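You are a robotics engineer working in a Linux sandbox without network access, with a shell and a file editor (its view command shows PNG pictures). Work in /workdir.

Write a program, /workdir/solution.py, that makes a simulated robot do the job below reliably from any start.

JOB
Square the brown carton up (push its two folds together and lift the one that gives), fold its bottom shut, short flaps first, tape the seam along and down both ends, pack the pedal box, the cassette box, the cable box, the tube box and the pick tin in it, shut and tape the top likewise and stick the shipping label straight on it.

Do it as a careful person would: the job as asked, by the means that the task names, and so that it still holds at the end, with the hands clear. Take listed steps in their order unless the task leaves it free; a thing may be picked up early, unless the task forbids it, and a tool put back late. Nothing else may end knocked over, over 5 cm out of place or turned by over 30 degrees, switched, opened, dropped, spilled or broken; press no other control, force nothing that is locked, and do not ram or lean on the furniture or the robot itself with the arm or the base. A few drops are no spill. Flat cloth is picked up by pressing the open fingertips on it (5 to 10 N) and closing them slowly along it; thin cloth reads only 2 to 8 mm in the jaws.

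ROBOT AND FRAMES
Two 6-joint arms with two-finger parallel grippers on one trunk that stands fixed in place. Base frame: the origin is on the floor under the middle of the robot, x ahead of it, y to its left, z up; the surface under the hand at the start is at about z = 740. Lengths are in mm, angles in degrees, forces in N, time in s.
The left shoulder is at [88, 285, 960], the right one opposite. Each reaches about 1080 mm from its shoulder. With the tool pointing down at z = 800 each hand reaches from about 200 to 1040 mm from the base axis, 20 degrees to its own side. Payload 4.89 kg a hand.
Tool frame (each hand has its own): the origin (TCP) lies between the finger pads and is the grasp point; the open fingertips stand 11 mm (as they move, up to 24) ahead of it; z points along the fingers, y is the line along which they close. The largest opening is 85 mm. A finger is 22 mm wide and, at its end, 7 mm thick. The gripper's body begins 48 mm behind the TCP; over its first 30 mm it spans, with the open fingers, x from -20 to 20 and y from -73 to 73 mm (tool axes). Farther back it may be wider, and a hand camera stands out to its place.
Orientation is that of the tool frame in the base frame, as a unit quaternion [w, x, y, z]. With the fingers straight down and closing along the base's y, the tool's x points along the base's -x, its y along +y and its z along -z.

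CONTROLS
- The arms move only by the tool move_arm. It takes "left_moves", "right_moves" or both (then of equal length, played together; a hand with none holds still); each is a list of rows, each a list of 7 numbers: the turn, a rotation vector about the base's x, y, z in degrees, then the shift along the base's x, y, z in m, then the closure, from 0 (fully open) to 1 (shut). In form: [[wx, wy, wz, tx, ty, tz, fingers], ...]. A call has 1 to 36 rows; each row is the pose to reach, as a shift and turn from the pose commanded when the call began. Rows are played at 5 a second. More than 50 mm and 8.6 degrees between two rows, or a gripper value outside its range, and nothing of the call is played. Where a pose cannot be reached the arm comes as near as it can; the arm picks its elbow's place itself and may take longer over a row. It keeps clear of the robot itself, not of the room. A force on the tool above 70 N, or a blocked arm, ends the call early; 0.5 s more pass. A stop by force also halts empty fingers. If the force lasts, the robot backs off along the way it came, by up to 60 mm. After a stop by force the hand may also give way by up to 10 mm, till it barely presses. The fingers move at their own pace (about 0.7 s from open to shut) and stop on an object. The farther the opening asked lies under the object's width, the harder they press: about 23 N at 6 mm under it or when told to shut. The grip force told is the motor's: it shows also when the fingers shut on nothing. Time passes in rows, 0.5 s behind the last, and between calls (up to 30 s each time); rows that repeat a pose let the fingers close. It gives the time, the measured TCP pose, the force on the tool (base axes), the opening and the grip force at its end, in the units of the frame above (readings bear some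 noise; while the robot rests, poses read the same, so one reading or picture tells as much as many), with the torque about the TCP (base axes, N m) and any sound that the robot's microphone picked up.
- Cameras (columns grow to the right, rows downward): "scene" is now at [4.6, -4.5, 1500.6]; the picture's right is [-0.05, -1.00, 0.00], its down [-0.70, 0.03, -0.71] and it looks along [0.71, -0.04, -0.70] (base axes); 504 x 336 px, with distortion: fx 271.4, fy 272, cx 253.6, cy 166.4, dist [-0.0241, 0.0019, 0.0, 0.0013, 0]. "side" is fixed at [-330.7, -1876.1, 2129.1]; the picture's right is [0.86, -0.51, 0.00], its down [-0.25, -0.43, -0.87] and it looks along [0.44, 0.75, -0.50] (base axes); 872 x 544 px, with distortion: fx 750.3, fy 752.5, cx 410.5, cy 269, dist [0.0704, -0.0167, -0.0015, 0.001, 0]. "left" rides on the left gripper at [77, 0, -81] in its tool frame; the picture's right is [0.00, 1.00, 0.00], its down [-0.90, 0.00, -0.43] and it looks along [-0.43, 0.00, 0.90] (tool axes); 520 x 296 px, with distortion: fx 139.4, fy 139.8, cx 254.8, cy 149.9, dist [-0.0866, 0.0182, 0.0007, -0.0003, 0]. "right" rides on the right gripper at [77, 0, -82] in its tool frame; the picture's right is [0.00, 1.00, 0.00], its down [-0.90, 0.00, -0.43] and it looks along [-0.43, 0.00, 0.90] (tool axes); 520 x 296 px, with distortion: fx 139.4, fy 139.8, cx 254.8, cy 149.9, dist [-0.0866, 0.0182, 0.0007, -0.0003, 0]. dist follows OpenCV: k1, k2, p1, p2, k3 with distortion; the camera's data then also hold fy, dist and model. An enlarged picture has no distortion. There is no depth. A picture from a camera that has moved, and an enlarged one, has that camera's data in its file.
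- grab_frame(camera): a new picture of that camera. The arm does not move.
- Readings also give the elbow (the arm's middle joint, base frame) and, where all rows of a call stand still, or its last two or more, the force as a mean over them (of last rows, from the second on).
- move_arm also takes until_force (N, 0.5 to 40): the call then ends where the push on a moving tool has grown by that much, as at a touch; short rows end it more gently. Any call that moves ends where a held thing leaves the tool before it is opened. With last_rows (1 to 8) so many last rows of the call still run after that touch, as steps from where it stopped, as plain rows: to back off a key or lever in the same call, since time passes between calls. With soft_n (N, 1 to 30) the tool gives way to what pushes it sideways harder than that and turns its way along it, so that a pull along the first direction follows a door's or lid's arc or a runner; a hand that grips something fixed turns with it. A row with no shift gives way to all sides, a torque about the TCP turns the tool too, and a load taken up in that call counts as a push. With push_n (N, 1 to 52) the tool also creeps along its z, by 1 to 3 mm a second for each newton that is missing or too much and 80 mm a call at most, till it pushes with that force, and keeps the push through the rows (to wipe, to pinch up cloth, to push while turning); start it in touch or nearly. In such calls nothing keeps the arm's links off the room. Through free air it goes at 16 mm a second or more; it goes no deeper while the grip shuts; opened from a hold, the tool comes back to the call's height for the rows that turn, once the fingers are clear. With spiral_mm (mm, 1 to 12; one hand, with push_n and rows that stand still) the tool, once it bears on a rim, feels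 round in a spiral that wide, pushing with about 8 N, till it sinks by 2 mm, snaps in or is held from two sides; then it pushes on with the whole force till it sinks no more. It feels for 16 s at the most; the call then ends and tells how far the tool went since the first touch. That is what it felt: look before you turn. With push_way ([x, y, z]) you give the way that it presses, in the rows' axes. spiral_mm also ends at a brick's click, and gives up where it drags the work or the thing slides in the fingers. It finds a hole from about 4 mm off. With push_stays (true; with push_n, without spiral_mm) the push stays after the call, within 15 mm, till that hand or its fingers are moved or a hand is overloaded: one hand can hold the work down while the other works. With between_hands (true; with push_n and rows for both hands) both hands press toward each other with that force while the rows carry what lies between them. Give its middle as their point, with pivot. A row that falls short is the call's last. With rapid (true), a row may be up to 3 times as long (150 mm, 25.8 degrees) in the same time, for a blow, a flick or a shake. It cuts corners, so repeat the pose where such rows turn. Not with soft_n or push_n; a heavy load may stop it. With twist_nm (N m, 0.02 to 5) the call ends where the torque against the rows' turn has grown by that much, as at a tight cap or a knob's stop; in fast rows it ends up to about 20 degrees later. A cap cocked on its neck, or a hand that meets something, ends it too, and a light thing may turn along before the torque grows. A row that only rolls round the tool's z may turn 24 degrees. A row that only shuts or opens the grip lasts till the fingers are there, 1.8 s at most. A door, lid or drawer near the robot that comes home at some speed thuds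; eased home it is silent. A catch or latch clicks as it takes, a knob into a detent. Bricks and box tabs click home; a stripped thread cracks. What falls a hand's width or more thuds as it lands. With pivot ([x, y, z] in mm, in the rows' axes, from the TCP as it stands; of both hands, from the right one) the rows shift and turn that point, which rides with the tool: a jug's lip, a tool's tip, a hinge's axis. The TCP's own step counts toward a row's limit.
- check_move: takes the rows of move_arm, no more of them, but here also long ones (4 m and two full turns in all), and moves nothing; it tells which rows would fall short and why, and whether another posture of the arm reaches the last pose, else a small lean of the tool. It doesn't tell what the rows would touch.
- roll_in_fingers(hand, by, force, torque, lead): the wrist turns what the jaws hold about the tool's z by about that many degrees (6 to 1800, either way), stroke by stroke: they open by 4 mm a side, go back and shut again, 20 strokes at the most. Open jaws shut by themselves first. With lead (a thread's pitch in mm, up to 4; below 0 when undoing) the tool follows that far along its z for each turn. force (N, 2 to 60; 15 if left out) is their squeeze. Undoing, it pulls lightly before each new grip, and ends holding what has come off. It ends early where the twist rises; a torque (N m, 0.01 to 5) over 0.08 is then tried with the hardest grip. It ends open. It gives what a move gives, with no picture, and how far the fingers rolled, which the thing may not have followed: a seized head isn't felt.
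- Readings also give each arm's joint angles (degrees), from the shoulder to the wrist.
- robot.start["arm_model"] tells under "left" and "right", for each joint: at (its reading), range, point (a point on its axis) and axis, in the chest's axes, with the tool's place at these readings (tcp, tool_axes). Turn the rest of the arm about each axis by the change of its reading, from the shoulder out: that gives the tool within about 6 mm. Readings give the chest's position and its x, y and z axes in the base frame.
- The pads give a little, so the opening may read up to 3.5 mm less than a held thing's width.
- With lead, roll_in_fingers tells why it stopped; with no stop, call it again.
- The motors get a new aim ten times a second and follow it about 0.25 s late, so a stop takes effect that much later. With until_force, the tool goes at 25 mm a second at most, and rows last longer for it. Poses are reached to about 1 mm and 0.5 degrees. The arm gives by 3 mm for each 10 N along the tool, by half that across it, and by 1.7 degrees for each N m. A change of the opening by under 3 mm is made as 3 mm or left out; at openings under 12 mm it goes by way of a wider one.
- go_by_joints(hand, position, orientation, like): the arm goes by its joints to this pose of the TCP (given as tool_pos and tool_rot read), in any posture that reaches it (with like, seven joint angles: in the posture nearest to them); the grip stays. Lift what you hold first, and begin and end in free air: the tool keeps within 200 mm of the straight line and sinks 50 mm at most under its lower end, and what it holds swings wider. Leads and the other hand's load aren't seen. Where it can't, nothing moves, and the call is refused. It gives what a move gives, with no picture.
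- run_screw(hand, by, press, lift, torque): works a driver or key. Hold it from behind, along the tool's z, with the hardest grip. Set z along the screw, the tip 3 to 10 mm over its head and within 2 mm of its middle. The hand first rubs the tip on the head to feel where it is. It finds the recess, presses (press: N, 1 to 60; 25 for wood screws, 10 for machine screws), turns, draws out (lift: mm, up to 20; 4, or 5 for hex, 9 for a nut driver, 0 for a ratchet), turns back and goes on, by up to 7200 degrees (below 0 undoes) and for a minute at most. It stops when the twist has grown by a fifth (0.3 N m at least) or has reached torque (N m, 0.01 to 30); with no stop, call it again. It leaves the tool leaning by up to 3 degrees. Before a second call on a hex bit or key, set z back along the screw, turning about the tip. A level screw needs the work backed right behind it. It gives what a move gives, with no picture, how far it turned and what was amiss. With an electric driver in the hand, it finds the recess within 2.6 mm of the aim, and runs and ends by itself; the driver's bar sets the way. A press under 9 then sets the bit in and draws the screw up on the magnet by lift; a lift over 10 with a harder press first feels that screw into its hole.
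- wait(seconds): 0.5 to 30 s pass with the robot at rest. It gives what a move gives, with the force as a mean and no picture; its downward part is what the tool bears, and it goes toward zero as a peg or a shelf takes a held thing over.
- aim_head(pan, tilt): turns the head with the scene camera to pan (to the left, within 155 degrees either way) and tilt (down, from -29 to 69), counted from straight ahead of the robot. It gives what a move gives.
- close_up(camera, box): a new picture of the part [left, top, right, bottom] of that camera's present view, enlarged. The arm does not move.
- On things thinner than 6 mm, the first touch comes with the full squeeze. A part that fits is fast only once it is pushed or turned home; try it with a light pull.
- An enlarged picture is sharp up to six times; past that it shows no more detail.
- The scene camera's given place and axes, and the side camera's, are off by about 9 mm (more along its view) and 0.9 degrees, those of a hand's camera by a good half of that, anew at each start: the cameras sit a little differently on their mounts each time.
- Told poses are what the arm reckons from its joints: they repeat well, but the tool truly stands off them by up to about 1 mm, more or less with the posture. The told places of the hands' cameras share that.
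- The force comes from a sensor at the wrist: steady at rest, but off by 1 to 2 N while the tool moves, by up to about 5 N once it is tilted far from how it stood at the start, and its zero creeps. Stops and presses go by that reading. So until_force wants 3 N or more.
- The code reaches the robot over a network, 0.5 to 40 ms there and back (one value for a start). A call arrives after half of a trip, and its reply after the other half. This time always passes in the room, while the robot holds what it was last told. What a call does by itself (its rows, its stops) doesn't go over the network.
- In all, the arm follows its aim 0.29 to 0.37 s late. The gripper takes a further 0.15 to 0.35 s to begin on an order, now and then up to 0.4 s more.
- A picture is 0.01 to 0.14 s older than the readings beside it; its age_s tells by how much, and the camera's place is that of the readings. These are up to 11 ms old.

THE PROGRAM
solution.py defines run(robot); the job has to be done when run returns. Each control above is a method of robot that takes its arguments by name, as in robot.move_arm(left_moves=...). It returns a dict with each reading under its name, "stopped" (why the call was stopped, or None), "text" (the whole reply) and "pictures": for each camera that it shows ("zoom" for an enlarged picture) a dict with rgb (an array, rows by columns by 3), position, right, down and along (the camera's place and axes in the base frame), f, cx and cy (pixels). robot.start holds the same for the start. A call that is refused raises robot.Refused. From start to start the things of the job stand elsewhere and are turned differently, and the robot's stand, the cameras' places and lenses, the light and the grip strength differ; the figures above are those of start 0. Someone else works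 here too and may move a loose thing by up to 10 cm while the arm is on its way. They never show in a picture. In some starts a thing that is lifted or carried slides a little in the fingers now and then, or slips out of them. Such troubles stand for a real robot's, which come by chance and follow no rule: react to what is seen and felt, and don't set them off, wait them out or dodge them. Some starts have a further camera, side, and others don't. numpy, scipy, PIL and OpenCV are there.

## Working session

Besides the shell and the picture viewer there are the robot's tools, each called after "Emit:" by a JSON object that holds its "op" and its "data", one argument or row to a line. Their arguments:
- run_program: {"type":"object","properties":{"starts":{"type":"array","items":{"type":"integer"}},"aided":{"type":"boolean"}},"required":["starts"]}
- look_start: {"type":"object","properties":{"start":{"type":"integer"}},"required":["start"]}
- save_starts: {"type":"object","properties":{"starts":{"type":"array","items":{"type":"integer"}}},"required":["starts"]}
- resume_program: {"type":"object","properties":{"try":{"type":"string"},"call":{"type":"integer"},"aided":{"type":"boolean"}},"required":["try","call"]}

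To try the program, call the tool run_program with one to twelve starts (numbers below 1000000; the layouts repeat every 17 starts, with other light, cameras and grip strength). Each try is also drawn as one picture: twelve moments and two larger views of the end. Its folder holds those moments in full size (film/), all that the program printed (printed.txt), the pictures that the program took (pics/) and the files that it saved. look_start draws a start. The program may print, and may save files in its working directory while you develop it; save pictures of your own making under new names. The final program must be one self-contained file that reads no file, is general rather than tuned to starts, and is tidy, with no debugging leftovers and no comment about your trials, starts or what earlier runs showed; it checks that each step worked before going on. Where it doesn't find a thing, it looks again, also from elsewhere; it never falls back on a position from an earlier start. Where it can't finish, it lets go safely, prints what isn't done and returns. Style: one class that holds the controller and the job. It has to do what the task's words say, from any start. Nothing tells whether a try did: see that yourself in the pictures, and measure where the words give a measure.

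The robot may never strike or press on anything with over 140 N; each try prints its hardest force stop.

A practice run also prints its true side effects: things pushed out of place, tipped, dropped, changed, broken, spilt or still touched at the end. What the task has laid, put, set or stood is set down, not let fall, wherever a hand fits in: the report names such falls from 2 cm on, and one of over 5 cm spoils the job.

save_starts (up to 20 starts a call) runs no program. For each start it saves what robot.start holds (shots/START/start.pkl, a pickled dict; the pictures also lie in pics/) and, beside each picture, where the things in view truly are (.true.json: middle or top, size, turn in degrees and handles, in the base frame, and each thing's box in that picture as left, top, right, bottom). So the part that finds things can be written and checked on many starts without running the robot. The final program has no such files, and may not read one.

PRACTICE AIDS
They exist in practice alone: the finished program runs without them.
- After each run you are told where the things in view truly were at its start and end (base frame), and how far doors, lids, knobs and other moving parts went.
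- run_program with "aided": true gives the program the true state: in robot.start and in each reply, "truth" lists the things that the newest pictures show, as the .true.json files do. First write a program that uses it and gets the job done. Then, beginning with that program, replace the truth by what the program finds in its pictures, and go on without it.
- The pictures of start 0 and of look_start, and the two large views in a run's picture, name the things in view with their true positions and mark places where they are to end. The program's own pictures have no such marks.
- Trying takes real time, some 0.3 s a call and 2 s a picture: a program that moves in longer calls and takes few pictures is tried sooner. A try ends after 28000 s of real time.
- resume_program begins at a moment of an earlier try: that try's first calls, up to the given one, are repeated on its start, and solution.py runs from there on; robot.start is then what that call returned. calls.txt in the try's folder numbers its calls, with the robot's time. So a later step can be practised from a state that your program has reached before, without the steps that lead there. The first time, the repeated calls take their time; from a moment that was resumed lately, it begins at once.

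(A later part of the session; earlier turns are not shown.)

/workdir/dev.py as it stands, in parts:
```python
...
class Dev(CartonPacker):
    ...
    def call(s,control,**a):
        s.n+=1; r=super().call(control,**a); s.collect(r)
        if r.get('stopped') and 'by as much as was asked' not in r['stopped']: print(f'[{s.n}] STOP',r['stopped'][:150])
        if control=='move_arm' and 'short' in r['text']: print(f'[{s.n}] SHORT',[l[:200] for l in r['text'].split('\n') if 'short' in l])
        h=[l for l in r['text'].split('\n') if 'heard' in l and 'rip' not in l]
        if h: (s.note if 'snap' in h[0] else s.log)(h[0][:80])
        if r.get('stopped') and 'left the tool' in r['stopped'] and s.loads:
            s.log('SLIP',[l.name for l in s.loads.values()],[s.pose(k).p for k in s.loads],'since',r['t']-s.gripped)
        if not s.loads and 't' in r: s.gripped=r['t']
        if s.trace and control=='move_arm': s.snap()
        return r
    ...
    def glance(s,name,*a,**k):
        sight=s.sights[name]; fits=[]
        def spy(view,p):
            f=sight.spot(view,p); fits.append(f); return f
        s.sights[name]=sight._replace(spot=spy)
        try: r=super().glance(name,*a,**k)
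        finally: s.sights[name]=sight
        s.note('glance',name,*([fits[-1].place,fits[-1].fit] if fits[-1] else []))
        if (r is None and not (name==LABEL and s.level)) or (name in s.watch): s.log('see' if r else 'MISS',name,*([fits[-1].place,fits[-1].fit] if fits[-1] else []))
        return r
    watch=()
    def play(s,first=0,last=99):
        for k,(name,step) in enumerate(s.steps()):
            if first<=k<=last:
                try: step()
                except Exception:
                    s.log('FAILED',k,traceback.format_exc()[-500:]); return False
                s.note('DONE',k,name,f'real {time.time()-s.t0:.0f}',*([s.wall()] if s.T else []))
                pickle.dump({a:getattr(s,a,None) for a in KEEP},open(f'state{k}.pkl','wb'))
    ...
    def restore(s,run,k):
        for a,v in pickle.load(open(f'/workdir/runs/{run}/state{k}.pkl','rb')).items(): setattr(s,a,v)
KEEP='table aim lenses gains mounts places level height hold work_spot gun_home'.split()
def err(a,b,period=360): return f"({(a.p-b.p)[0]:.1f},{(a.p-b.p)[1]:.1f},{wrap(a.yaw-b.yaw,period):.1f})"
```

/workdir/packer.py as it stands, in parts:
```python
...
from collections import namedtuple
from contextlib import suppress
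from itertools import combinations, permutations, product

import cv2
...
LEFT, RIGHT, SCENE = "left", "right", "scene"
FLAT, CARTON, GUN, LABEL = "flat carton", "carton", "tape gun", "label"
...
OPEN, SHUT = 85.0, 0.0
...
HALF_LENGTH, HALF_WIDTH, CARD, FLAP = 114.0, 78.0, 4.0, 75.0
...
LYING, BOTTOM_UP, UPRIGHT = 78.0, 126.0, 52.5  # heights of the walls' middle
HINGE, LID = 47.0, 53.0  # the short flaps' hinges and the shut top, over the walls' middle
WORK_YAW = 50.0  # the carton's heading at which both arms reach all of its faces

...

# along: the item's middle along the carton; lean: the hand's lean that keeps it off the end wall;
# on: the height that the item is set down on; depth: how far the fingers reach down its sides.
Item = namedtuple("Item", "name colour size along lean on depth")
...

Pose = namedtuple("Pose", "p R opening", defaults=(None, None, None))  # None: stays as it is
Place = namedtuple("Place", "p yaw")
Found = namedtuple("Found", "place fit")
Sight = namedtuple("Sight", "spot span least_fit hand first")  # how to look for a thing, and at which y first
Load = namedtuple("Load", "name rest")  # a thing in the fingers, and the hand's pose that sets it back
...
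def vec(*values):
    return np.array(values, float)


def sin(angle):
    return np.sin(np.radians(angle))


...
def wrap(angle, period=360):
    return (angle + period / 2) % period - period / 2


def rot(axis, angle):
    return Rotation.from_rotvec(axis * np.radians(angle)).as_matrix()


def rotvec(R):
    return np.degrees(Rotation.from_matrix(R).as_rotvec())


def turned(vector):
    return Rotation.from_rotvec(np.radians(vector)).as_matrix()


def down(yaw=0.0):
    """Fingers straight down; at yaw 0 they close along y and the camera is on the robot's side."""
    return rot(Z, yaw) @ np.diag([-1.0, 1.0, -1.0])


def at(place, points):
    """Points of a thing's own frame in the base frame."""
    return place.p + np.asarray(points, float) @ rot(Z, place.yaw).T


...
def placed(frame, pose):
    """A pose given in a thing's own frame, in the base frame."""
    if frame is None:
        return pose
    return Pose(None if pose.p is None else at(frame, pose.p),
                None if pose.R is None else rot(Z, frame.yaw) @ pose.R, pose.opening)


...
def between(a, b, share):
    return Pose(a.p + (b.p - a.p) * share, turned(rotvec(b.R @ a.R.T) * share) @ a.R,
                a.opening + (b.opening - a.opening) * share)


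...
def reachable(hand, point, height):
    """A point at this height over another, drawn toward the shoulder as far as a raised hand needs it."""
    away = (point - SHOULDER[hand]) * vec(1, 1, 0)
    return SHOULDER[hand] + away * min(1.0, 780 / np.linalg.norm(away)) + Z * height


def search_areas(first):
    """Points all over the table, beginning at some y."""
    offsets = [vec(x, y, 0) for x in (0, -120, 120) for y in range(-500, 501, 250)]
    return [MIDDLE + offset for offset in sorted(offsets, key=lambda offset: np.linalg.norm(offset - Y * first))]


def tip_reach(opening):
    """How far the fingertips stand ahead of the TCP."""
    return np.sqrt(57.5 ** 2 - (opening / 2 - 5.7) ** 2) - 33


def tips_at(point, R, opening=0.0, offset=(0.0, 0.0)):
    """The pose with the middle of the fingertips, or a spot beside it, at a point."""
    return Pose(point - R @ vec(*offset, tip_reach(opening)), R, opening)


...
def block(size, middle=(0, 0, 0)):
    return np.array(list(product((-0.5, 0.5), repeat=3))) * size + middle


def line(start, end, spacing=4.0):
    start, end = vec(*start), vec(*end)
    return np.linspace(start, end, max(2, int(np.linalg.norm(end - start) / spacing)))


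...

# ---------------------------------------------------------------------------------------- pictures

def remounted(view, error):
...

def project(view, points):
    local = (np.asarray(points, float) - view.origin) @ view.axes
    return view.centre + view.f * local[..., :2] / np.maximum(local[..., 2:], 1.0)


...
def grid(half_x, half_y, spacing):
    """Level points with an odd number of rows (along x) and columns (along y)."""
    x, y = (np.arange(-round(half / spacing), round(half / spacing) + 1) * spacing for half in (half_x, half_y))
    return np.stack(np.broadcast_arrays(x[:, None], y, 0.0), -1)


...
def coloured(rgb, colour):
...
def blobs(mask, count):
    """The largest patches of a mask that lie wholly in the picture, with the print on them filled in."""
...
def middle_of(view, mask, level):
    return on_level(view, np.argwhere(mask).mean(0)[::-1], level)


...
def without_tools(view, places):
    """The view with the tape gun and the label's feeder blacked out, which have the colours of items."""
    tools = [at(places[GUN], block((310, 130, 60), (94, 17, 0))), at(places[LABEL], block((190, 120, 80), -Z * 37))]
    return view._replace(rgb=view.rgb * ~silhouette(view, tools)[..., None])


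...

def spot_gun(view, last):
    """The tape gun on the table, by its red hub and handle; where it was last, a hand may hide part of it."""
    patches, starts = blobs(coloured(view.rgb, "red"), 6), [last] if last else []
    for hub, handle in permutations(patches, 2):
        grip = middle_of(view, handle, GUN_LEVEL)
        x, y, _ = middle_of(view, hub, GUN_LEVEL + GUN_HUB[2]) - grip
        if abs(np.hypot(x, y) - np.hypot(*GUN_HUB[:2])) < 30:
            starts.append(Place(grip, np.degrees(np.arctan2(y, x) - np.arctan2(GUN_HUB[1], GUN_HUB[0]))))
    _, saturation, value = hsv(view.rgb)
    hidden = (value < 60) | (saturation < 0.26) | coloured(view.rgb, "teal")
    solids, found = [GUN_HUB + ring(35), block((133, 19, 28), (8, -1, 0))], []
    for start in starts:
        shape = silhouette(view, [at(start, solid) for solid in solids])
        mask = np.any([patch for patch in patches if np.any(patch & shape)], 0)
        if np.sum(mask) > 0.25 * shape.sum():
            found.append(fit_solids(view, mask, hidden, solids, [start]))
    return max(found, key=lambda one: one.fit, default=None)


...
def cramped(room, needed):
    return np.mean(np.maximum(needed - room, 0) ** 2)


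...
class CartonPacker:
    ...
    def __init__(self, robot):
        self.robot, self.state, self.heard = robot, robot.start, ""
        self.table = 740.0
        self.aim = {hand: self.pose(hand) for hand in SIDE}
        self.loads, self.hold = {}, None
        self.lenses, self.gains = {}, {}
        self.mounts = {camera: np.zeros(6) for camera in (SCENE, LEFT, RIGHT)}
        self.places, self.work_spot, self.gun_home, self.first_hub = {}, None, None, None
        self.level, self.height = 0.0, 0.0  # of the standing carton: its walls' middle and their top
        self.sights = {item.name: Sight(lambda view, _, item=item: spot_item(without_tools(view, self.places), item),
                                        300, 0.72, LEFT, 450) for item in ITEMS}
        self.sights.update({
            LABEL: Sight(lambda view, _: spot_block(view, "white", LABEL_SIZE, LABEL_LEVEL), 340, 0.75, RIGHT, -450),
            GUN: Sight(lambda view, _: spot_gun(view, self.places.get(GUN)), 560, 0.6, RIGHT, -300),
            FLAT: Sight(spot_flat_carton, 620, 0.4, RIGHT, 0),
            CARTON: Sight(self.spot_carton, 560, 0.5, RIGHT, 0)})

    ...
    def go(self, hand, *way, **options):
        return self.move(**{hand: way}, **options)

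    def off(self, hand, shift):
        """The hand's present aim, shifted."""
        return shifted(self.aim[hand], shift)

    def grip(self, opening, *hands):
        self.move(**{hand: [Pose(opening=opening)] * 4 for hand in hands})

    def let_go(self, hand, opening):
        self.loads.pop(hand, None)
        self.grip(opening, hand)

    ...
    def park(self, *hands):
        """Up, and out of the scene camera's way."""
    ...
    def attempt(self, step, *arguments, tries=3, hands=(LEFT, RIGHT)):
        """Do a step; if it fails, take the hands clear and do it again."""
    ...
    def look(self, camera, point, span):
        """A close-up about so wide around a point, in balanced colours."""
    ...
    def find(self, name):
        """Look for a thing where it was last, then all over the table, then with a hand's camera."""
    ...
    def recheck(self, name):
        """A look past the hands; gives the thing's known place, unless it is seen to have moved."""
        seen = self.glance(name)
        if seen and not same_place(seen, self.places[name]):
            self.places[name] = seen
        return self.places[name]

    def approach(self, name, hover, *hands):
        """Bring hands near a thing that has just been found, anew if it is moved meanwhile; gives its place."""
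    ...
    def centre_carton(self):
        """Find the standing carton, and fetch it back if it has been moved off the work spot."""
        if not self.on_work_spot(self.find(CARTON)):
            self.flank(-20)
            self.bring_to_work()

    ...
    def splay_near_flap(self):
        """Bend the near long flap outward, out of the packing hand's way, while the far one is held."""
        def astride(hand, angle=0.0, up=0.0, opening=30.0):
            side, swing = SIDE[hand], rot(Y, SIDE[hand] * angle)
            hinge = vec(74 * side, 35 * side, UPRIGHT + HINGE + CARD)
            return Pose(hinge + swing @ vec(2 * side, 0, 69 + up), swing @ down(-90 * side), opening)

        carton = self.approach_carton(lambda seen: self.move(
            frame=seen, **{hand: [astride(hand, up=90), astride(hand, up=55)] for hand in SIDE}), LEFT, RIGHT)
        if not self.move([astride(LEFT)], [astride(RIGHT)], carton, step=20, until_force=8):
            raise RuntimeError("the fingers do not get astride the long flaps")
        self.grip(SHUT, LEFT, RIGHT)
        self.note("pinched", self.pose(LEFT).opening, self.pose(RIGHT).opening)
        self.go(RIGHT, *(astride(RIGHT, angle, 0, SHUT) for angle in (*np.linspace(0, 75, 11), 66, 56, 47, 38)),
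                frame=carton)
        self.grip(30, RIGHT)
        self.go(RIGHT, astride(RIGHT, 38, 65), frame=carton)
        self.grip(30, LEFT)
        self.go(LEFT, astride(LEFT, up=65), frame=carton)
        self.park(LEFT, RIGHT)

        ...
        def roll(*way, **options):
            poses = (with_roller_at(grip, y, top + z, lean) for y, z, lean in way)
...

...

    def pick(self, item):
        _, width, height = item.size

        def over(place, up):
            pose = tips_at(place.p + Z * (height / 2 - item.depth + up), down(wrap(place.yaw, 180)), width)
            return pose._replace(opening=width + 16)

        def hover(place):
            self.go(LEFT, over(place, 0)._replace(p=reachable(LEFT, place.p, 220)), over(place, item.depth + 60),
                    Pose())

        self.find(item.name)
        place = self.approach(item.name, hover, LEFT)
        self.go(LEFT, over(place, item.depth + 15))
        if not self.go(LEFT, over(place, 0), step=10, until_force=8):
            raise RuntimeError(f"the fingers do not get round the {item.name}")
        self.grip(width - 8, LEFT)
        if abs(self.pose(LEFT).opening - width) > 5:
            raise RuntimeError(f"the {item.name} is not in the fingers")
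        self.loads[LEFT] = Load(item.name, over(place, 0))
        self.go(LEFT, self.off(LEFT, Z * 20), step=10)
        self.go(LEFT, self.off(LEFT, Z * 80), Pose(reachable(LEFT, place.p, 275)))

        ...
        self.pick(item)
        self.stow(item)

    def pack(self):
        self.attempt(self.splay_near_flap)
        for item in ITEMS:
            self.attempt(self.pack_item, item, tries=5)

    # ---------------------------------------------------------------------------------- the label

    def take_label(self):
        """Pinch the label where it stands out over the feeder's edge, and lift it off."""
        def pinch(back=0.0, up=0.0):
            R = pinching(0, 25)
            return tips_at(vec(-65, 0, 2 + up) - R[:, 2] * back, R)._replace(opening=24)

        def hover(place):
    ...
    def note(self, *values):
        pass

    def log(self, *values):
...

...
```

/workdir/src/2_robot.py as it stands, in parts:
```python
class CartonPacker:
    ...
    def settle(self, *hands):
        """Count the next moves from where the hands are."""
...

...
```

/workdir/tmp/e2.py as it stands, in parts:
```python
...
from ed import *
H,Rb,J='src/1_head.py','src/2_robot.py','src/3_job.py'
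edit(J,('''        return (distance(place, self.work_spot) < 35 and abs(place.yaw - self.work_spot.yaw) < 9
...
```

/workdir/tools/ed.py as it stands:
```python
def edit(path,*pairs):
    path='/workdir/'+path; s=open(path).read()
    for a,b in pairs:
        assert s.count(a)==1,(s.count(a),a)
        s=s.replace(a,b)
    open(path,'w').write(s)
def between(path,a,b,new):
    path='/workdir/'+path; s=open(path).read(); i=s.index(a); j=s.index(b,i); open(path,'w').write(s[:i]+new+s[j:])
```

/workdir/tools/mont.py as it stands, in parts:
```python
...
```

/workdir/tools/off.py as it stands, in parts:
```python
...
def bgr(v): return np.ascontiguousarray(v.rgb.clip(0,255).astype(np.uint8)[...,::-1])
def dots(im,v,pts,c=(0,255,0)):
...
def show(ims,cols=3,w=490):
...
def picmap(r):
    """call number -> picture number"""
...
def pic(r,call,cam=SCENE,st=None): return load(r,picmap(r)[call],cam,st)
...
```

```bash
cd /workdir && cp packer.py tmp/packer_067pre.py && cat > tmp/e3.py <<'E'
import sys; sys.path.insert(0,'tools')
from ed import *
H,Rb,J='src/1_head.py','src/2_robot.py','src/3_job.py'
between(H,"# along: the item's middle",'Pose = namedtuple(','''Item = namedtuple("Item", "name colour size")
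ITEMS = [Item("pedal box", "purple", (110, 55, 40)), Item("cassette box", "teal", (112, 36, 72)),
         Item("cable box", "orange", (90, 50, 30)), Item("tube box", "red", (85, 36, 36)),
         Item("pick tin", "yellow", (57, 40, 22))]

''')
edit(H,('''Found = namedtuple(''','''Box = namedtuple("Box", "p R size")
Grasp = namedtuple("Grasp", "pose size depth shift")  # size along the hand's axes; the tips' depth and shift along x
Found = namedtuple('''),
('min(1.0, 780 / np.linalg.norm(away))','min(1.0, (980 - 0.6 * height) / np.linalg.norm(away))'),
('block((190, 120, 80), -Z * 37)','block((170, 125, 80), -Z * 37)'),
('''WORK_YAW = 50.0''','''INNER_FLOOR, HEADROOM = 6.0, 96.0  # of the upright carton
SPLAY = 38.0  # how far its near long flap stays bent outward
WORK_YAW = 50.0'''),
('''# ---------------------------------------------------------------------------------------- pictures
''','''# -------------------------------------------------------- items in and around the upright carton

def corners(box):
    return box.p + block(box.size) @ box.R.T


def gap_to(box, points):
    """How far points are outside a box; below zero inside it."""
    beyond = np.abs((points - box.p) @ box.R) - vec(*box.size) / 2
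    return np.linalg.norm(beyond.clip(0), axis=-1) + beyond.max(-1).clip(None, 0)


def is_packed(box):
    return np.all(np.abs(corners(box)) < (HALF_WIDTH + 2, HALF_LENGTH + 2, HEADROOM + 5))


def open_carton_walls():
    """The walls with their flaps."""
    hinge, length, level = UPRIGHT + HINGE + CARD, 2 * HALF_LENGTH, np.eye(3)
    wall, top, splayed = HALF_WIDTH - CARD / 2, hinge + FLAP, rot(Y, -SPLAY)
    return [*(Box(vec(0, (HALF_LENGTH - CARD / 2) * side, top / 2), level, (2 * wall, CARD, top)) for side in (1, -1)),
            Box(vec(wall, 0, top / 2), level, (CARD, length, top)),
            Box(vec(-wall, 0, hinge / 2), level, (CARD, length, hinge)),
            Box(vec(-wall, 0, hinge) + splayed @ Z * FLAP / 2, splayed, (CARD, length, FLAP))]


@cache
def hand_outline(opening):
    """Points on the fingers, the knuckles, the body and the camera, in the tool's frame."""
    half, tip = opening / 2, tip_reach(opening)
    side = [(half, 0), (half, tip - 1), (half + 7, tip - 1), (half + 13, -22), (0.8 * half + 34, -27), (67, -80)]
    back = [(96, -105), (87, -84), (65, -95), (20, -48), (-20, -48), (-53, -84), (-53, -121)]
    strokes = [[(x, y * sign, z) for y, z in side] for x in (-11, 11) for sign in (1, -1)]
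    strokes += [[(x, y, z) for x, z in back] for y in (-20, 20)]
    return np.vstack([line(start, end) for stroke in strokes for start, end in zip(stroke, stroke[1:])])


def hand_gap(pose, obstacles):
    points = pose.p + hand_outline(pose.opening) @ pose.R.T
    return min(points[:, 2].min(), *(gap_to(box, points).min() for box in obstacles))


def best_grasp(box, others, headings):
    """The grasp from above on a box, however it lies, that leaves the hand most room; headings are the wrist's range."""
    up, options = np.argmax(np.abs(box.R[2])), []
    obstacles = [box, *others, *open_carton_walls()]
    for (along, across), sign in product(permutations({0, 1, 2} - {up}), (1, -1)):
        y, z = box.R[:, across] * sign, -box.R[:, up] * np.sign(box.R[2, up])
        axes, size = np.column_stack([np.cross(y, z), y, z]), vec(*box.size)[[along, across, up]]
        if size[1] > OPEN - 10 or wrap(np.degrees(np.arctan2(-y[0], y[1])) - np.mean(headings)) ** 2 > np.ptp(headings) ** 2 / 4:
            continue
        for pitch, lean, shift, depth, play in product((0, -15, 15, -30, 30), (0, -8, 8, -16, 16, -24, 24),
                                                       (0, -15, 15), (14, min(22, size[2] - 6)), (10, 18)):
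            R = axes @ rot(Y, pitch) @ rot(X, lean)
            tips = box.p + axes @ vec(shift, depth * sin(-lean) / 2, depth - size[2] / 2)
            pose = tips_at(tips, R, min(OPEN, size[1] + play))
            slant = np.degrees(np.arccos(min(1.0, -R[2, 2])))
            cost = (cramped(hand_gap(pose, obstacles), 7) + cramped(30, slant) + (size[1] - size[0]).clip(0) - depth / 8
                    + np.sum((vec(pitch, lean, shift) / (12, 10, 12)) ** 2))
            options.append((cost, Grasp(pose, size, depth, shift)))
    return min(options, key=lambda option: option[0])[1]


def best_slot(grasp, packed):
    """Where a held item stands lowest and firmly with room for the hand: the item's box and the hand's pose.

    Near an end wall the hand leans away from it, and the item comes down on its inner edge.
    """
    (length, width, height), obstacles, options = grasp.size, packed + open_carton_walls(), []
    cells = grid(HALF_WIDTH, HALF_LENGTH, 3).reshape(-1, 3)
    columns = cells + Z * np.arange(0, 120, 2.0)[:, None, None]
    heights = np.max([np.full(len(cells), INNER_FLOOR),
                      *(np.max(columns[..., 2] * (gap_to(box, columns) < 1), 0) for box in packed)], 0)
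    for x, y in product((0, 6, 12), range(-90, 91, 3)):
        offsets = cells[:, :2] - (x, y)
        under = np.all(np.abs(offsets) < (length / 2 + 3, width / 2 + 3), 1)
        on = heights[under].max()
        bearing = offsets[under & (heights > on - 6)]
        footing = min(*bearing.max(0), *-bearing.min(0))
        for lean in np.sign(y) * vec(0, 8, 16):
            R, edge = rot(X, lean) @ down(), np.sign(lean) * width / 2
            tips = vec(x, y - edge, on) + R @ vec(grasp.shift, edge, grasp.depth - height)
            pose = tips_at(tips, R, width + 8)
            cost = (3 * cramped(hand_gap(pose, obstacles), 5) + cramped(footing, 14) + cramped(HEADROOM - 4, on + height)
                    + cramped(HALF_LENGTH - 12, abs(y) + width / 2) + on / 4 - abs(y + 1) / 5 + x / 10 + abs(lean) / 16)
            options.append((cost, Box(vec(x, y, on + height / 2), np.eye(3), grasp.size), pose))
    return min(options, key=lambda option: option[0])[1:]


def raised(pose, height):
    """A pose drawn back along the fingers, to a height."""
    return Pose(pose.p + pose.R[:, 2] * (height - pose.p[2]) / pose.R[2, 2], pose.R)


# ---------------------------------------------------------------------------------------- pictures
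'''),
('''def project(view''','''def seen_from(frame, view):
    """The view in a thing's own frame."""
    back = rot(Z, -frame.yaw)
    return view._replace(origin=back @ (view.origin - frame.p), axes=back @ view.axes)


def project(view'''),
('''def spot_gun(''','''def fit_box(views, rims, size, near):
    """The box whose outlines pass through the rim points of several views, and the share of them that it meets.

    Points that lie inside an outline count little, as something may hide the box there.
    """
    def misses(box):
        gaps = []
        for view, rim in zip(views, rims):
            hull = cv2.convexHull(project(view, corners(box)).astype(np.float32))[:, 0].astype(float)
            normals = (np.roll(hull, -1, 0) - hull) @ [[0, -1], [1, 0]]
            normals /= np.linalg.norm(normals, axis=1, keepdims=True)
            scale = np.linalg.norm(box.p - view.origin) / view.f
            gaps.append(scale * np.max(rim @ normals.T - np.sum(hull * normals, 1), 1))
        return np.concatenate(gaps)

    def box_of(state, sides):
        return Box(state[:3], turned(vec(*state[3:5], 0)) @ rot(Z, state[5]), sides)

    def residuals(state, sides, give):
        gaps = misses(box_of(state, sides))
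        return np.append(np.where(gaps > 0, gaps, give * np.arctan(gaps / give)), state[3:5] / 6)

    fits = []
    for sides, yaw in product({size[face:] + size[:face] for face in range(3)}, (0, 45, 90, 135)):
        state = vec(*near, 0, 0, yaw)
        for give in (10, 1.5):
            result = least_squares(residuals, state, args=(sides, give), method="lm", x_scale=3, max_nfev=150)
            state = result.x
        fits.append((result.cost, box_of(state, sides)))
    box = min(fits, key=lambda fit: fit[0])[1]
    return Found(box, np.mean(np.abs(misses(box)) < 2))


def spot_in_space(views, item):
    """An item that may lie any way and on anything, by its colour in several views from above."""
    patches = [[(middle_of(view, patch, 40), patch) for patch in blobs(coloured(view.rgb, item.colour), 4)]
               for view in views]
    found = []
    for middle, _ in patches[0][:2]:
        masks = [np.any([patch for other, patch in seen if np.linalg.norm(other - middle) < 85], 0) for seen in patches]
        if min(map(np.sum, masks)) > 400:
            hulls = [cv2.convexHull(np.argwhere(mask)[:, ::-1].astype(np.int32))[:, 0] for mask in masks]
            rims = [np.vstack([line(start, end, 1) for start, end in zip(hull, np.roll(hull, 1, 0))])[::8]
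                    for hull in hulls]
            found.append(fit_box(views, rims, item.size, middle))
    return max(found, key=lambda one: one.fit, default=None)


def spot_gun('''),
('from contextlib import suppress\n','from contextlib import suppress\nfrom functools import cache\n'))
edit(Rb,('self.places, self.work_spot,','self.boxes = {}  # the items as seen from above, in the carton\'s frame\n        self.places, self.work_spot,'))
edit(J,('''75, 11), 66, 56, 47, 38)),
                frame=carton)
        self.grip(30, RIGHT)
        self.go(RIGHT, astride(RIGHT, 38, 65), frame=carton)''','''75, 11), 66, 56, 47, SPLAY)),
                frame=carton)
        self.grip(30, RIGHT)
        self.go(RIGHT, astride(RIGHT, SPLAY, 65), frame=carton)'''))
between(J,'    def pick(self, item):','    # ---------------------------------------------------------------------------------- the label','''    def inspect(self, point):
        """Look down on a point of the carton's frame from three sides, and note how the items there lie."""
        carton, views = self.places[CARTON], []
        for x, y, yaw in ((35, -45, 0), (35, 75, 0), (45, -40, -90)):
            eye = reachable(LEFT, at(carton, point + vec(x, y, 0)), 220)
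            self.go(LEFT, Pose(eye, down(carton.yaw + yaw), OPEN), Pose())
            view = self.look(LEFT, at(carton, (*point[:2], 30)), 520)
            views.append(seen_from(carton, without_tools(view, self.places)))
        for item in ITEMS:
            found = spot_in_space(views, item)
            self.note("inspect", item.name, found and (found.place.p, vec(*found.place.size), rotvec(found.place.R), found.fit))
            if found and found.fit > 0.6:
                self.boxes[item.name] = found.place

    def lift_item(self, item, grasp):
        """Take an item from just above it, and lift it higher than the flaps."""
        _, width, height = grasp.size
        if not self.go(LEFT, grasp.pose, step=10, until_force=8):
            raise RuntimeError(f"the fingers do not get round the {item.name}")
        self.grip(width - 8, LEFT)
        if abs(self.pose(LEFT).opening - width) > 5:
            raise RuntimeError(f"the {item.name} is not in the fingers")
        self.loads[LEFT] = Load(item.name, grasp.pose)
        self.boxes.pop(item.name, None)
        self.go(LEFT, self.off(LEFT, Z * 10), self.off(LEFT, Z * 35), self.off(LEFT, Z * 125),
                Pose(reachable(LEFT, grasp.pose.p, 225 + height - grasp.depth)))
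        return grasp

    def pick(self, item):
        """Take an item that stands on the tray."""
        _, width, height = item.size
        depth = min(22, height - 6)

        def over(place, up):
            pose = tips_at(place.p + Z * (height / 2 - depth + up), down(wrap(place.yaw, 180)), width)
            return pose._replace(opening=width + 16)

        def hover(place):
            self.go(LEFT, over(place, 0)._replace(p=reachable(LEFT, place.p, 220)), over(place, depth + 60), Pose())

        self.find(item.name)
        place = self.approach(item.name, hover, LEFT)
        self.go(LEFT, over(place, depth + 15))
        return self.lift_item(item, Grasp(over(place, 0), item.size, depth, 0))

    def retrieve(self, item):
        """Take an item from wherever it has fallen, the carton included."""
        carton, last = self.places[CARTON], self.places[item.name].p
        self.boxes.pop(item.name, None)
        for point in (carton.p, last, (carton.p + last) / 2, *search_areas(last[1])):
            self.inspect((point - carton.p) @ rot(Z, carton.yaw))
            if item.name in self.boxes:
                break
        else:
            raise RuntimeError(f"the {item.name} is nowhere to be seen")
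        if not is_packed(self.boxes[item.name]):
            self.inspect(self.boxes[item.name].p)
        box = self.boxes.pop(item.name)
        grasp = best_grasp(box, self.boxes.values(), vec(-115, 120) - carton.yaw)
        self.note("grasp", grasp.pose.p, rotvec(grasp.pose.R @ down().T), grasp.pose.opening, grasp[1:], hand_gap(grasp.pose, [*self.boxes.values(), *open_carton_walls()]))
        pose = placed(carton, grasp.pose)
        self.go(LEFT, pose._replace(p=reachable(LEFT, raised(pose, 230).p, 230)), raised(pose, max(140, pose.p[2] + 45)))
        return self.lift_item(item, grasp._replace(pose=pose))

    def stow(self, item, grasp):
        """Lower the held item into the carton until it stands on something, let go and see how it lies."""
        box, goal = best_slot(grasp, [box for box in self.boxes.values() if abs(box.p[0]) < HALF_WIDTH and abs(box.p[1]) < HALF_LENGTH])
        hanging = grasp.size[2] - grasp.depth
        entry = raised(goal, 225 + hanging)
        self.go(LEFT, entry, frame=self.places[CARTON])
        carton = self.recheck(CARTON)
        self.go(LEFT, entry, raised(goal, max(135 + hanging, goal.p[2] + 30)), frame=carton, step=30)
        if self.go(LEFT, raised(goal, goal.p[2] + 25), frame=carton, step=10, until_force=8):
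            self.go(LEFT, Pose(goal.p - Z * 12), frame=carton, step=8, until_force=4)
        self.note(item.name, box.p, rotvec(goal.R @ down().T)[0], (self.pose(LEFT).p - placed(carton, goal).p) @ rot(Z, carton.yaw), self.pose(LEFT).opening)
        if self.pose(LEFT).p[2] > goal.p[2] + 28:
            self.go(LEFT, entry, frame=carton)
            raise RuntimeError(f"the {item.name} does not go down into the carton")
        self.let_go(LEFT, goal.opening)
        self.boxes[item.name] = box
        self.go(LEFT, raised(goal, goal.p[2] + 40), frame=carton, step=10)
        self.go(LEFT, entry, frame=carton)
        self.inspect(np.zeros(3))
        self.park(LEFT)
        if not is_packed(self.boxes[item.name]):
            raise RuntimeError(f"the {item.name} does not lie well in the carton")

    def pack_item(self, item, ways_to_take):
        self.centre_carton()
        self.stow(item, next(ways_to_take)(item))

    def pack(self):
        self.attempt(self.splay_near_flap)
        for item in ITEMS:
            self.attempt(self.pack_item, item, iter([self.pick] + 4 * [self.retrieve]), tries=5)

''')
edit(H,('def open_carton_walls','def carton_walls'))
for f in (H,J):
    s=open(f).read().replace('open_carton_walls','carton_walls'); open(f,'w').write(s)
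edit('dev.py',("KEEP='table","KEEP='boxes table"),
("        if (r is None and not (name==LABEL and s.level)) or (name in s.watch): s.log(","        s.misses+=r is None\n        if (r is None and s.misses<6 and not (name==LABEL and s.level)) or (name in s.watch): s.log("),
("    watch=()","    watch=(); misses=0"),
("        if r.get('stopped') and 'by as much as was asked' not in r['stopped']:","        side='left hand' in (r.get('stopped') or '') and 'left the tool' in r['stopped'] and LEFT not in s.loads\n        if r.get('stopped') and 'by as much as was asked' not in r['stopped'] and not side:"),
("in r['stopped'] and s.loads:","in r['stopped'] and s.loads and not side:"))
E
python tmp/e3.py && bash tools/build.sh && python -V && cat > tmp/slots.py <<'E'
import sys,time; sys.path.insert(0,'tools')
from off import *
def plan(sizes):
    packed=[]
    for s in sizes:
        t=time.time(); box,pose=best_slot(Grasp(None,s,min(22,s[2]-6),0),packed)
        print('  ',s,box.p,'top',box.p[2]+s[2]/2,'lean',rotvec(pose.R@down().T)[0].round(),'gap',round(hand_gap(pose,packed+carton_walls()),1),round(time.time()-t,2)); packed.append(box)
N=[i.size for i in ITEMS]
plan(N)
for k,s in ((1,(112,72,36)),(0,(110,40,55)),(2,(90,30,50))):
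    print(k,s); plan(N[:k]+[s]+N[k+1:])
t=time.time()
for b in (Box(vec(5,70,26),rot(Z,3),(110,55,40)),Box(vec(5,0,26),rot(Z,50),(110,55,40)),Box(vec(5,0,26),rot(Z,90),(110,55,40)),Box(vec(5,-60,24),rot(Z,10),(112,72,36)),Box(vec(5,300,24),rot(Z,10),(112,72,36))):
    g=best_grasp(b,[],vec(-165,70)); print(g.pose.p,rotvec(g.pose.R@down().T),g.pose.opening,g[1:],round(hand_gap(g.pose,carton_walls()),1),round(hand_gap(g.pose,[b]),1),round(time.time()-t,2))
E
python tmp/slots.py
```

```text
Python 3.13.15
   (110, 55, 40) [ 6. 66. 26.] top 46.0 lean 16.0 gap 5.6 0.12
   (112, 36, 72) [  0. -81.  42.] top 78.0 lean -16.0 gap 7.2 0.15
   (90, 50, 30) [ 0. 66. 61.] top 76.0 lean 16.0 gap 5.0 0.18
   (85, 36, 36) [  6. -39.  24.] top 42.0 lean -16.0 gap 0.9 0.2
   (57, 40, 22) [  0. -33.  53.] top 64.0 lean -16.0 gap 2.9 0.23
1 (112, 72, 36)
   (110, 55, 40) [ 6. 66. 26.] top 46.0 lean 16.0 gap 5.6 0.11
   (112, 72, 36) [ 12. -57.  24.] top 42.0 lean -16.0 gap 5.9 0.14
   (90, 50, 30) [  0. -66.  57.] top 72.0 lean -16.0 gap 5.0 0.17
   (85, 36, 36) [ 0. 72. 64.] top 82.0 lean 16.0 gap 6.3 0.2
   (57, 40, 22) [  0. -69.  83.] top 94.0 lean -16.0 gap 5.6 0.22
0 (110, 40, 55)
   (110, 40, 55) [ 0.  75.  33.5] top 61.0 lean 16.0 gap 7.1 0.11
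   (112, 36, 72) [  0. -81.  42.] top 78.0 lean -16.0 gap 7.2 0.14
   (90, 50, 30) [12. 15. 21.] top 36.0 lean 8.0 gap 5.6 0.17
   (85, 36, 36) [ 0. 24. 54.] top 72.0 lean 16.0 gap 8.3 0.2
   (57, 40, 22) [ 0. 27. 83.] top 94.0 lean 0.0 gap 7.6 0.23
2 (90, 30, 50)
   (110, 55, 40) [ 6. 66. 26.] top 46.0 lean 16.0 gap 5.6 0.11
   (112, 36, 72) [  0. -81.  42.] top 78.0 lean -16.0 gap 7.2 0.14
   (90, 30, 50) [  0. -42.  31.] top 56.0 lean -16.0 gap 4.6 0.17
   (85, 36, 36) [ 0. 72. 64.] top 82.0 lean 16.0 gap 6.3 0.19
   (57, 40, 22) [  0. -33.  67.] top 78.0 lean -16.0 gap 2.9 0.23
[ 5.  69.4 39.4] [8.  0.2 3. ] 73.0 (array([110.,  55.,  40.]), 22, 0) -0.2 7.3 0.08
[ 5.   0.  39.6] [ 0.  0. 50.] 73.0 (array([110.,  55.,  40.]), 22, 0) 10.6 9.0 0.22
[ 3.5  0.  49.7] [  6.3  -6.3 -89.8] 65.0 (array([110.,  55.,  40.]), 14, 0) 4.5 3.8 0.3
[ 19.5 -55.7  38.2] [-23.9  -2.1   9.9] 85.0 (array([112.,  72.,  36.]), 14, -15) 0.6 0.4 0.37
[  5.  300.   31.2] [ 0.  0. 10.] 85.0 (array([112.,  72.,  36.]), 22, 0) 21.0 6.5 0.44
```

```bash
cd /workdir && cat > tmp/e4.py <<'E'
import sys; sys.path.insert(0,'tools')
from ed import *
H,Rb,J='src/1_head.py','src/2_robot.py','src/3_job.py'
between(H,'Item = namedtuple(','Pose = namedtuple(','''Item = namedtuple("Item", "name colour size depth")  # depth: how far the fingers reach down its sides
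ITEMS = [Item("pedal box", "purple", (110, 55, 40), 26), Item("cassette box", "teal", (112, 36, 72), 25),
         Item("cable box", "orange", (90, 50, 30), 18), Item("tube box", "red", (85, 36, 36), 14),
         Item("pick tin", "yellow", (57, 40, 22), 15)]

''')
edit(H,('product((0, 6, 12), range(-90, 91, 3))','product((6, 12), range(-90, 91, 3))'),('abs(y + 1) / 5','abs(y + 1) / 8'),('vec(0, 8, 16):','vec(0, 8, 17):'))
edit(J,('''        _, width, height = item.size
        depth = min(22, height - 6)
''','''        (_, width, height), depth = item.size, item.depth
'''))
E
python tmp/e4.py && bash tools/build.sh && sed -i 's/for s in sizes:/for s,it in zip(sizes,ITEMS):/; s/min(22,s\[2\]-6)/min(it.depth,22 if s!=it.size else 99)/' tmp/slots.py && python tmp/slots.py | head -23
cat > solution.py <<'E'
import sys; sys.path.insert(0,'/workdir')
from dev import *
def run(robot):
    d=Dev(robot); d.restore('066_start40',4); d.settle(LEFT,RIGHT); d.verbose=True
    for item in ITEMS:
        d.attempt(d.pack_item, item, iter([d.pick] + 4 * [d.retrieve]), tries=3)
        for it in ITEMS:
            t=d.T.get(it.name)
            if t and it.name in d.boxes: c=d.places[CARTON]; d.log('   true',it.name,(vec(*t['centre'])-Z*d.table-c.p)@rot(Z,c.yaw),t['size'],wrap(t['yaw']-c.yaw,180),t['tilt'])
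E
cat tmp/whole.py; sed -n 225,232p runs/066_start40/calls.txt | cut -c1-100
```

```text
   (110, 55, 40) [12. 66. 26.] top 46.0 lean 17.0 gap 6.0 0.08
   (112, 36, 72) [  6. -84.  42.] top 78.0 lean -17.0 gap 5.6 0.1
   (90, 50, 30) [ 12. -30.  21.] top 36.0 lean -17.0 gap 6.3 0.12
   (85, 36, 36) [ 6. 75. 64.] top 82.0 lean 17.0 gap 7.2 0.14
   (57, 40, 22) [  6. -30.  47.] top 58.0 lean -8.0 gap 6.6 0.17
1 (112, 72, 36)
   (110, 55, 40) [12. 66. 26.] top 46.0 lean 17.0 gap 6.0 0.07
   (112, 72, 36) [ 12. -57.  24.] top 42.0 lean -17.0 gap 7.1 0.1
   (90, 50, 30) [  6. -66.  57.] top 72.0 lean -17.0 gap 7.5 0.12
   (85, 36, 36) [ 6. 75. 64.] top 82.0 lean 17.0 gap 7.2 0.15
   (57, 40, 22) [  6. -69.  83.] top 94.0 lean -17.0 gap 6.5 0.17
0 (110, 40, 55)
   (110, 40, 55) [ 6.  78.  33.5] top 61.0 lean 17.0 gap 5.8 0.07
   (112, 36, 72) [  6. -84.  42.] top 78.0 lean -17.0 gap 5.6 0.1
   (90, 50, 30) [ 12. -30.  21.] top 36.0 lean -17.0 gap 6.3 0.12
   (85, 36, 36) [  6. -39.  54.] top 72.0 lean -17.0 gap 6.8 0.14
   (57, 40, 22) [ 6. 72. 71.] top 82.0 lean 17.0 gap 4.2 0.16
2 (90, 30, 50)
   (110, 55, 40) [12. 66. 26.] top 46.0 lean 17.0 gap 6.0 0.08
   (112, 36, 72) [  6. -84.  42.] top 78.0 lean -17.0 gap 5.6 0.1
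   (90, 30, 50) [  6. -45.  31.] top 56.0 lean -17.0 gap 6.4 0.12
   (85, 36, 36) [ 6. 75. 64.] top 82.0 lean 17.0 gap 7.2 0.14
   (57, 40, 22) [  6. -42.  67.] top 78.0 lean -17.0 gap 0.6 0.16
import sys; sys.path.insert(0,'/workdir')
from dev import *
def run(robot):
    s=Dev(robot); s.play()
225 367.9 s move_arm
226 369.7 s move_arm
227 370.6 s move_arm
228 375.6 s move_arm
229 375.6 s close_up
230 375.7 s close_up
231 379.4 s move_arm
232 379.4 s close_up
```

Emit:
{"op": "resume_program", "data": {
  "try": "066_start40",
  "call": 228,
  "aided": true
}}

```text
start 40: the program crashed; ended at 687 s after 340 calls; force stops 0; side effects: none; picture: runs/067_start40/film.png
truly, at the start (base frame, mm): brown carton middle [644.0, 69.0, 742.0], turned -71.0 degrees; pedal box middle [823.0, 439.0, 764.0], turned -84.0 degrees; brown carton inside top [602.0, 55.0, 818.0], turned -71.0 degrees; cassette box middle [733.0, 435.0, 780.0], turned -89.0 degrees; cable box middle [637.0, 440.0, 759.0], turned -83.0 degrees; tube box middle [798.0, 326.0, 762.0], turned 1.0 degrees; pick tin middle [658.0, 326.0, 755.0], turned 7.0 degrees; shipping label middle [697.0, -521.0, 815.0], turned -63.0 degrees; white order tray middle [730.0, 395.0, 746.0], turned -87.0 degrees; brown carton back bottom flap middle [608.0, -102.0, 751.0], turned to 0.0 degrees (shut 90.0, open 0.0); brown carton back wall middle [692.0, -73.0, 751.0], turned to 178.0 degrees (shut 90.0, open 0.0); brown carton front bottom flap middle [560.0, 40.0, 742.0], turned to 0.0 degrees (shut 90.0, open 0.0); red tape gun middle [682.0, -308.0, 769.0], turned 7.0 degrees; brown carton left bottom flap middle [552.0, 75.0, 748.0], turned to 0.0 degrees (shut 90.0, open 0.0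); brown carton back top flap middle [776.0, -45.0, 751.0], turned to 0.0 degrees (shut 90.0, open 0.0); brown carton left top flap middle [713.0, 129.0, 748.0], turned to 0.0 degrees (shut 90.0, open 0.0)
truly, at the end (base frame, mm): brown carton middle [753.0, 45.0, 792.0], turned -42.0 degrees; pedal box middle [824.0, 439.0, 764.0], turned -85.0 degrees; brown carton inside top [702.0, -12.0, 748.0], turned -42.0 degrees; cassette box middle [733.0, 435.0, 780.0], turned -89.0 degrees; cable box middle [637.0, 440.0, 759.0], turned -83.0 degrees; tube box middle [798.0, 326.0, 762.0], turned 1.0 degrees; pick tin middle [658.0, 326.0, 755.0], turned 7.0 degrees; shipping label middle [697.0, -521.0, 815.0], turned -63.0 degrees; brown carton back top flap middle [641.0, -90.0, 875.0], turned to -34.0 degrees (shut 90.0, open 0.0); brown carton right top flap middle [787.0, -89.0, 877.0], turned to -0.0 degrees (shut 90.0, open 0.0); brown carton back wall middle [655.0, -74.0, 792.0], turned to 92.4 degrees (shut 90.0, open 0.0); red tape gun middle [681.0, -308.0, 769.0], turned 7.0 degrees; brown carton right wall middle [787.0, -89.0, 792.0], turned to 87.6 degrees (shut 90.0, open 0.0); brown carton back bottom flap middle [681.0, -45.0, 742.0], turned to 90.1 degrees (shut 90.0, open 0.0); brown carton left top flap middle [621.0, 60.0, 877.0], turned to 0.0 degrees (shut 90.0, open 0.0); brown carton right bottom flap middle [758.0, -65.0, 746.0], turned to 89.8 degrees (shut 90.0, open 0.0)
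truly, parts that move: brown carton back bottom flap turns from 90 (shut) to 0 (open) degrees: 0 at the start, 0 to 90.3 on the way, 90.1 at the end; brown carton back wall turns from 90 (shut) to 0 (open) degrees: 178 at the start, 88 to 178 on the way, 92.4 at the end; brown carton front bottom flap turns from 90 (shut) to 0 (open) degrees: 0 at the start, -0.2 to 90.3 on the way, 90.1 at the end; brown carton left bottom flap turns from 90 (shut) to 0 (open) degrees: 0 at the start, 0 to 98.4 on the way, 89.8 at the end; brown carton back top flap turns from 90 (shut) to 0 (open) degrees: 0 at the start, -38.2 to 2 on the way, -34 at the end; brown carton left top flap turns from 90 (shut) to 0 (open) degrees: 0 at the start, 0 to 0 on the way, 0 at the end; brown carton left wall turns from 90 (shut) to 0 (open) degrees: 2 at the start, 2 to 92 on the way, 87.6 at the end; brown carton front top flap turns from 90 (shut) to 0 (open) degrees: 0 at the start, 0 to 4.6 on the way, 0.2 at the end
156.   42.1] [36. 85. 36.] [ 0.   0.  43.4] 0.35)
[259] t=619 inspect pick tin None
[268] t=627 inspect pedal box None
[268] t=627 inspect cassette box None
[268] t=627 inspect cable box None
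[268] t=627 inspect tube box None
[268] t=627 inspect pick tin None
[277] t=635 inspect pedal box None
[277] t=635 inspect cassette box None
[277] t=635 inspect cable box None
[277] t=635 inspect tube box None
[277] t=635 inspect pick tin None
[286] t=642 inspect pedal box None
[286] t=642 inspect cassette box None
[286] t=642 inspect cable box None
[286] t=642 inspect tube box None
[286] t=642 inspect pick tin None
[295] t=650 inspect pedal box None
[295] t=650 inspect cassette box None
[295] t=650 inspect cable box None
[295] t=650 inspect tube box None
[295] t=650 inspect pick tin None
[304] t=658 inspect pedal box None
[304] t=658 inspect cassette box None
[304] t=658 inspect cable box None
[304] t=658 inspect tube box None
[304] t=658 inspect pick tin None
[313] t=665 inspect pedal box None
[313] t=665 inspect cassette box None
[313] t=665 inspect cable box None
[313] t=665 inspect tube box None
[313] t=665 inspect pick tin None
[322] t=672 inspect pedal box None
[322] t=672 inspect cassette box None
[322] t=672 inspect cable box None
[322] t=672 inspect tube box None
[322] t=672 inspect pick tin None
[331] t=680 inspect pedal box None
[331] t=680 inspect cassette box None
[331] t=680 inspect cable box None
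[331] t=680 inspect tube box None
[331] t=680 inspect pick tin None
[340] t=688 inspect pedal box None
[340] t=688 inspect cassette box None
[340] t=688 inspect cable box None
[340] t=688 inspect tube box None
[340] t=688 inspect pick tin None
Traceback (most recent call last):
  File "solution.py", line 6, in run
    d.attempt(d.pack_item, item, iter([d.pick] + 4 * [d.retrieve]), tries=3)
    ~~~~~~~~~^^^^^^^^^^^^^^^^^^^^^^^^^^^^^^^^^^^^^^^^^^^^^^^^^^^^^^^^^^^^^^^
  File "/workdir/packer.py", line 930, in attempt
    return step(*arguments)
  File "/workdir/packer.py", line 1632, in pack_item
    self.stow(item, next(ways_to_take)(item))
                    ~~~~~~~~~~~~~~~~~~^^^^^^
  File "/workdir/packer.py", line 1597, in retrieve
    raise RuntimeError(f"the {item.name} is nowhere to be seen")
RuntimeError: the pedal box is nowhere to be seen
```

```bash
cd /workdir && grep -v " None$" runs/067_start40/printed.txt | head -40 | cut -c1-200; grep -c . runs/067_start40/printed.txt; grep -v None runs/067_start40/notes.txt | head -5; ls runs/067_start40/pics | wc -l
```

```text
[8] STOP stopped in row 5 (left hand): the held thing left the tool; the commanded pose is now the measured one
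[8] t=386 SLIP (pedal box) ([823.9 439.9 163.2]) since 1.40
Trying again: the pedal box slipped out of the fingers.
[30] t=409 inspect pedal box ([417.2 216.2  53.2] [110.  55.  40.] [ 0.   0.  44.9] 0.37)
[30] t=409 inspect cassette box ([353.7 281.7  39.7] [112.  36.  72.] [ 0.  -0.  43.1] 1.00)
[39] t=418 inspect tube box ([311.3 156.1  44.5] [36. 85. 36.] [ 0.   0.  45.7] 0.20)
[48] t=426 inspect pedal box ([417.5 222.   37.3] [110.  55.  40.] [ 0.   0.  44.9] 0.40)
[48] t=426 inspect cassette box ([354.6 280.9  47.3] [112.  36.  72.] [ 0.   0.  44.9] 0.53)
[57] t=434 inspect cable box ([302.  365.5  45.2] [90. 50. 30.] [ 0.   0.  45.4] 0.14)
[57] t=434 inspect pick tin ([226.7 272.   38.3] [57. 40. 22.] [  0.    0.  137.7] 0.30)
[66] t=443 inspect pedal box ([421.2 217.   34.1] [110.  55.  40.] [ 0.   0.  46.1] 0.50)
[75] t=451 inspect tube box ([313.3 160.6  40.7] [85. 36. 36.] [  0.    0.  134.7] 0.29)
[84] t=459 inspect pick tin ([213.2 265.3  48.3] [57. 40. 22.] [  0.    0.  136.4] 0.29)
[93] t=467 inspect tube box ([315.6 157.3  39.6] [85. 36. 36.] [ -0.    0.  135.3] 0.35)
Trying again: the pedal box is nowhere to be seen.
[196] t=561 inspect pedal box ([420.2 215.5  43. ] [110.  55.  40.] [ 0.   0.  45.6] 0.39)
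[196] t=561 inspect cassette box ([355.1 280.3  42.5] [112.  36.  72.] [ 0.1  0.3 43.3] 0.94)
[205] t=570 inspect tube box ([308.1 158.1  46.7] [85. 36. 36.] [  0.    0.  133.2] 0.34)
[214] t=578 inspect pedal box ([417.  222.2  41.1] [110.  55.  40.] [ 0.   0.  45.6] 0.42)
[214] t=578 inspect cassette box ([354.9 279.7  48.8] [112.  36.  72.] [ 0.   0.  41.7] 0.58)
[223] t=586 inspect cable box ([300.6 363.8  46.7] [90. 50. 30.] [ 0.   0.  46.2] 0.09)
[223] t=586 inspect pick tin ([226.3 269.8  31. ] [57. 40. 22.] [  0.    0.  135.4] 0.36)
[232] t=595 inspect pedal box ([421.7 215.4  38.9] [110.  55.  40.] [ 0.   0.  47.9] 0.46)
[241] t=603 inspect tube box ([311.9 161.4  41.5] [85. 36. 36.] [  0.    0.  135.1] 0.31)
[250] t=611 inspect pick tin ([214.2 263.4  44.3] [57. 40. 22.] [  0.    0.  136.1] 0.41)
[259] t=619 inspect tube box ([315.1 156.   42.1] [36. 85. 36.] [ 0.   0.  43.4] 0.35)
Traceback (most recent call last):
  File "solution.py", line 6, in run
    d.attempt(d.pack_item, item, iter([d.pick] + 4 * [d.retrieve]), tries=3)
    ~~~~~~~~~^^^^^^^^^^^^^^^^^^^^^^^^^^^^^^^^^^^^^^^^^^^^^^^^^^^^^^^^^^^^^^^
  File "/workdir/packer.py", line 930, in attempt
    return step(*arguments)
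  File "/workdir/packer.py", line 1632, in pack_item
    self.stow(item, next(ways_to_take)(item))
                    ~~~~~~~~~~~~~~~~~~^^^^^^
  File "/workdir/packer.py", line 1597, in retrieve
200
[1] t=376 glance carton (703,-14,47.6) 0.92
[2] t=376 glance pedal box (824,440,-84.6) 0.98
[4] t=379 glance pedal box (824,440,-84.5) 0.97
[12] t=393 glance carton (704,-15,47.7) 0.93
[30] t=409 inspect pedal box ([417.2 216.2  53.2] [110.  55.  40.] [ 0.   0.  44.9] 0.37)
442
```

```bash
cd /workdir && cat > tmp/v1.py <<'E'
import sys,time; sys.path.insert(0,'tools')
from off import *
st=state('066_start40',4); pm=picmap('067_start40')
def views(n): return [pic('067_start40',228+c,LEFT,st) for c in (n-6,n-3,n)]
T={'pedal box':((824,439,24),-85),'cassette box':((733,435,40),-89),'cable box':((637,440,19),-83),'tube box':((798,326,22),1),'pick tin':((658,326,15),7)}
ims=[]
for n in (30,48):
  for v in views(n):
    im=bgr(v)
    for it in ITEMS:
        m=coloured(v.rgb,it.colour); cs=cv2.findContours(m.astype(np.uint8),cv2.RETR_LIST,cv2.CHAIN_APPROX_NONE)[0]; cv2.drawContours(im,cs,-1,(0,255,0),1)
        p,y=T[it.name]; dots(im,v,at(Place(vec(*p),y+(90 if it.name in('pedal box','cassette box','cable box') else 90)),block(it.size)),(0,0,255))
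    ims.append(im)
show(ims,2,740)
E
python tmp/v1.py
```

```text
(no output)
```

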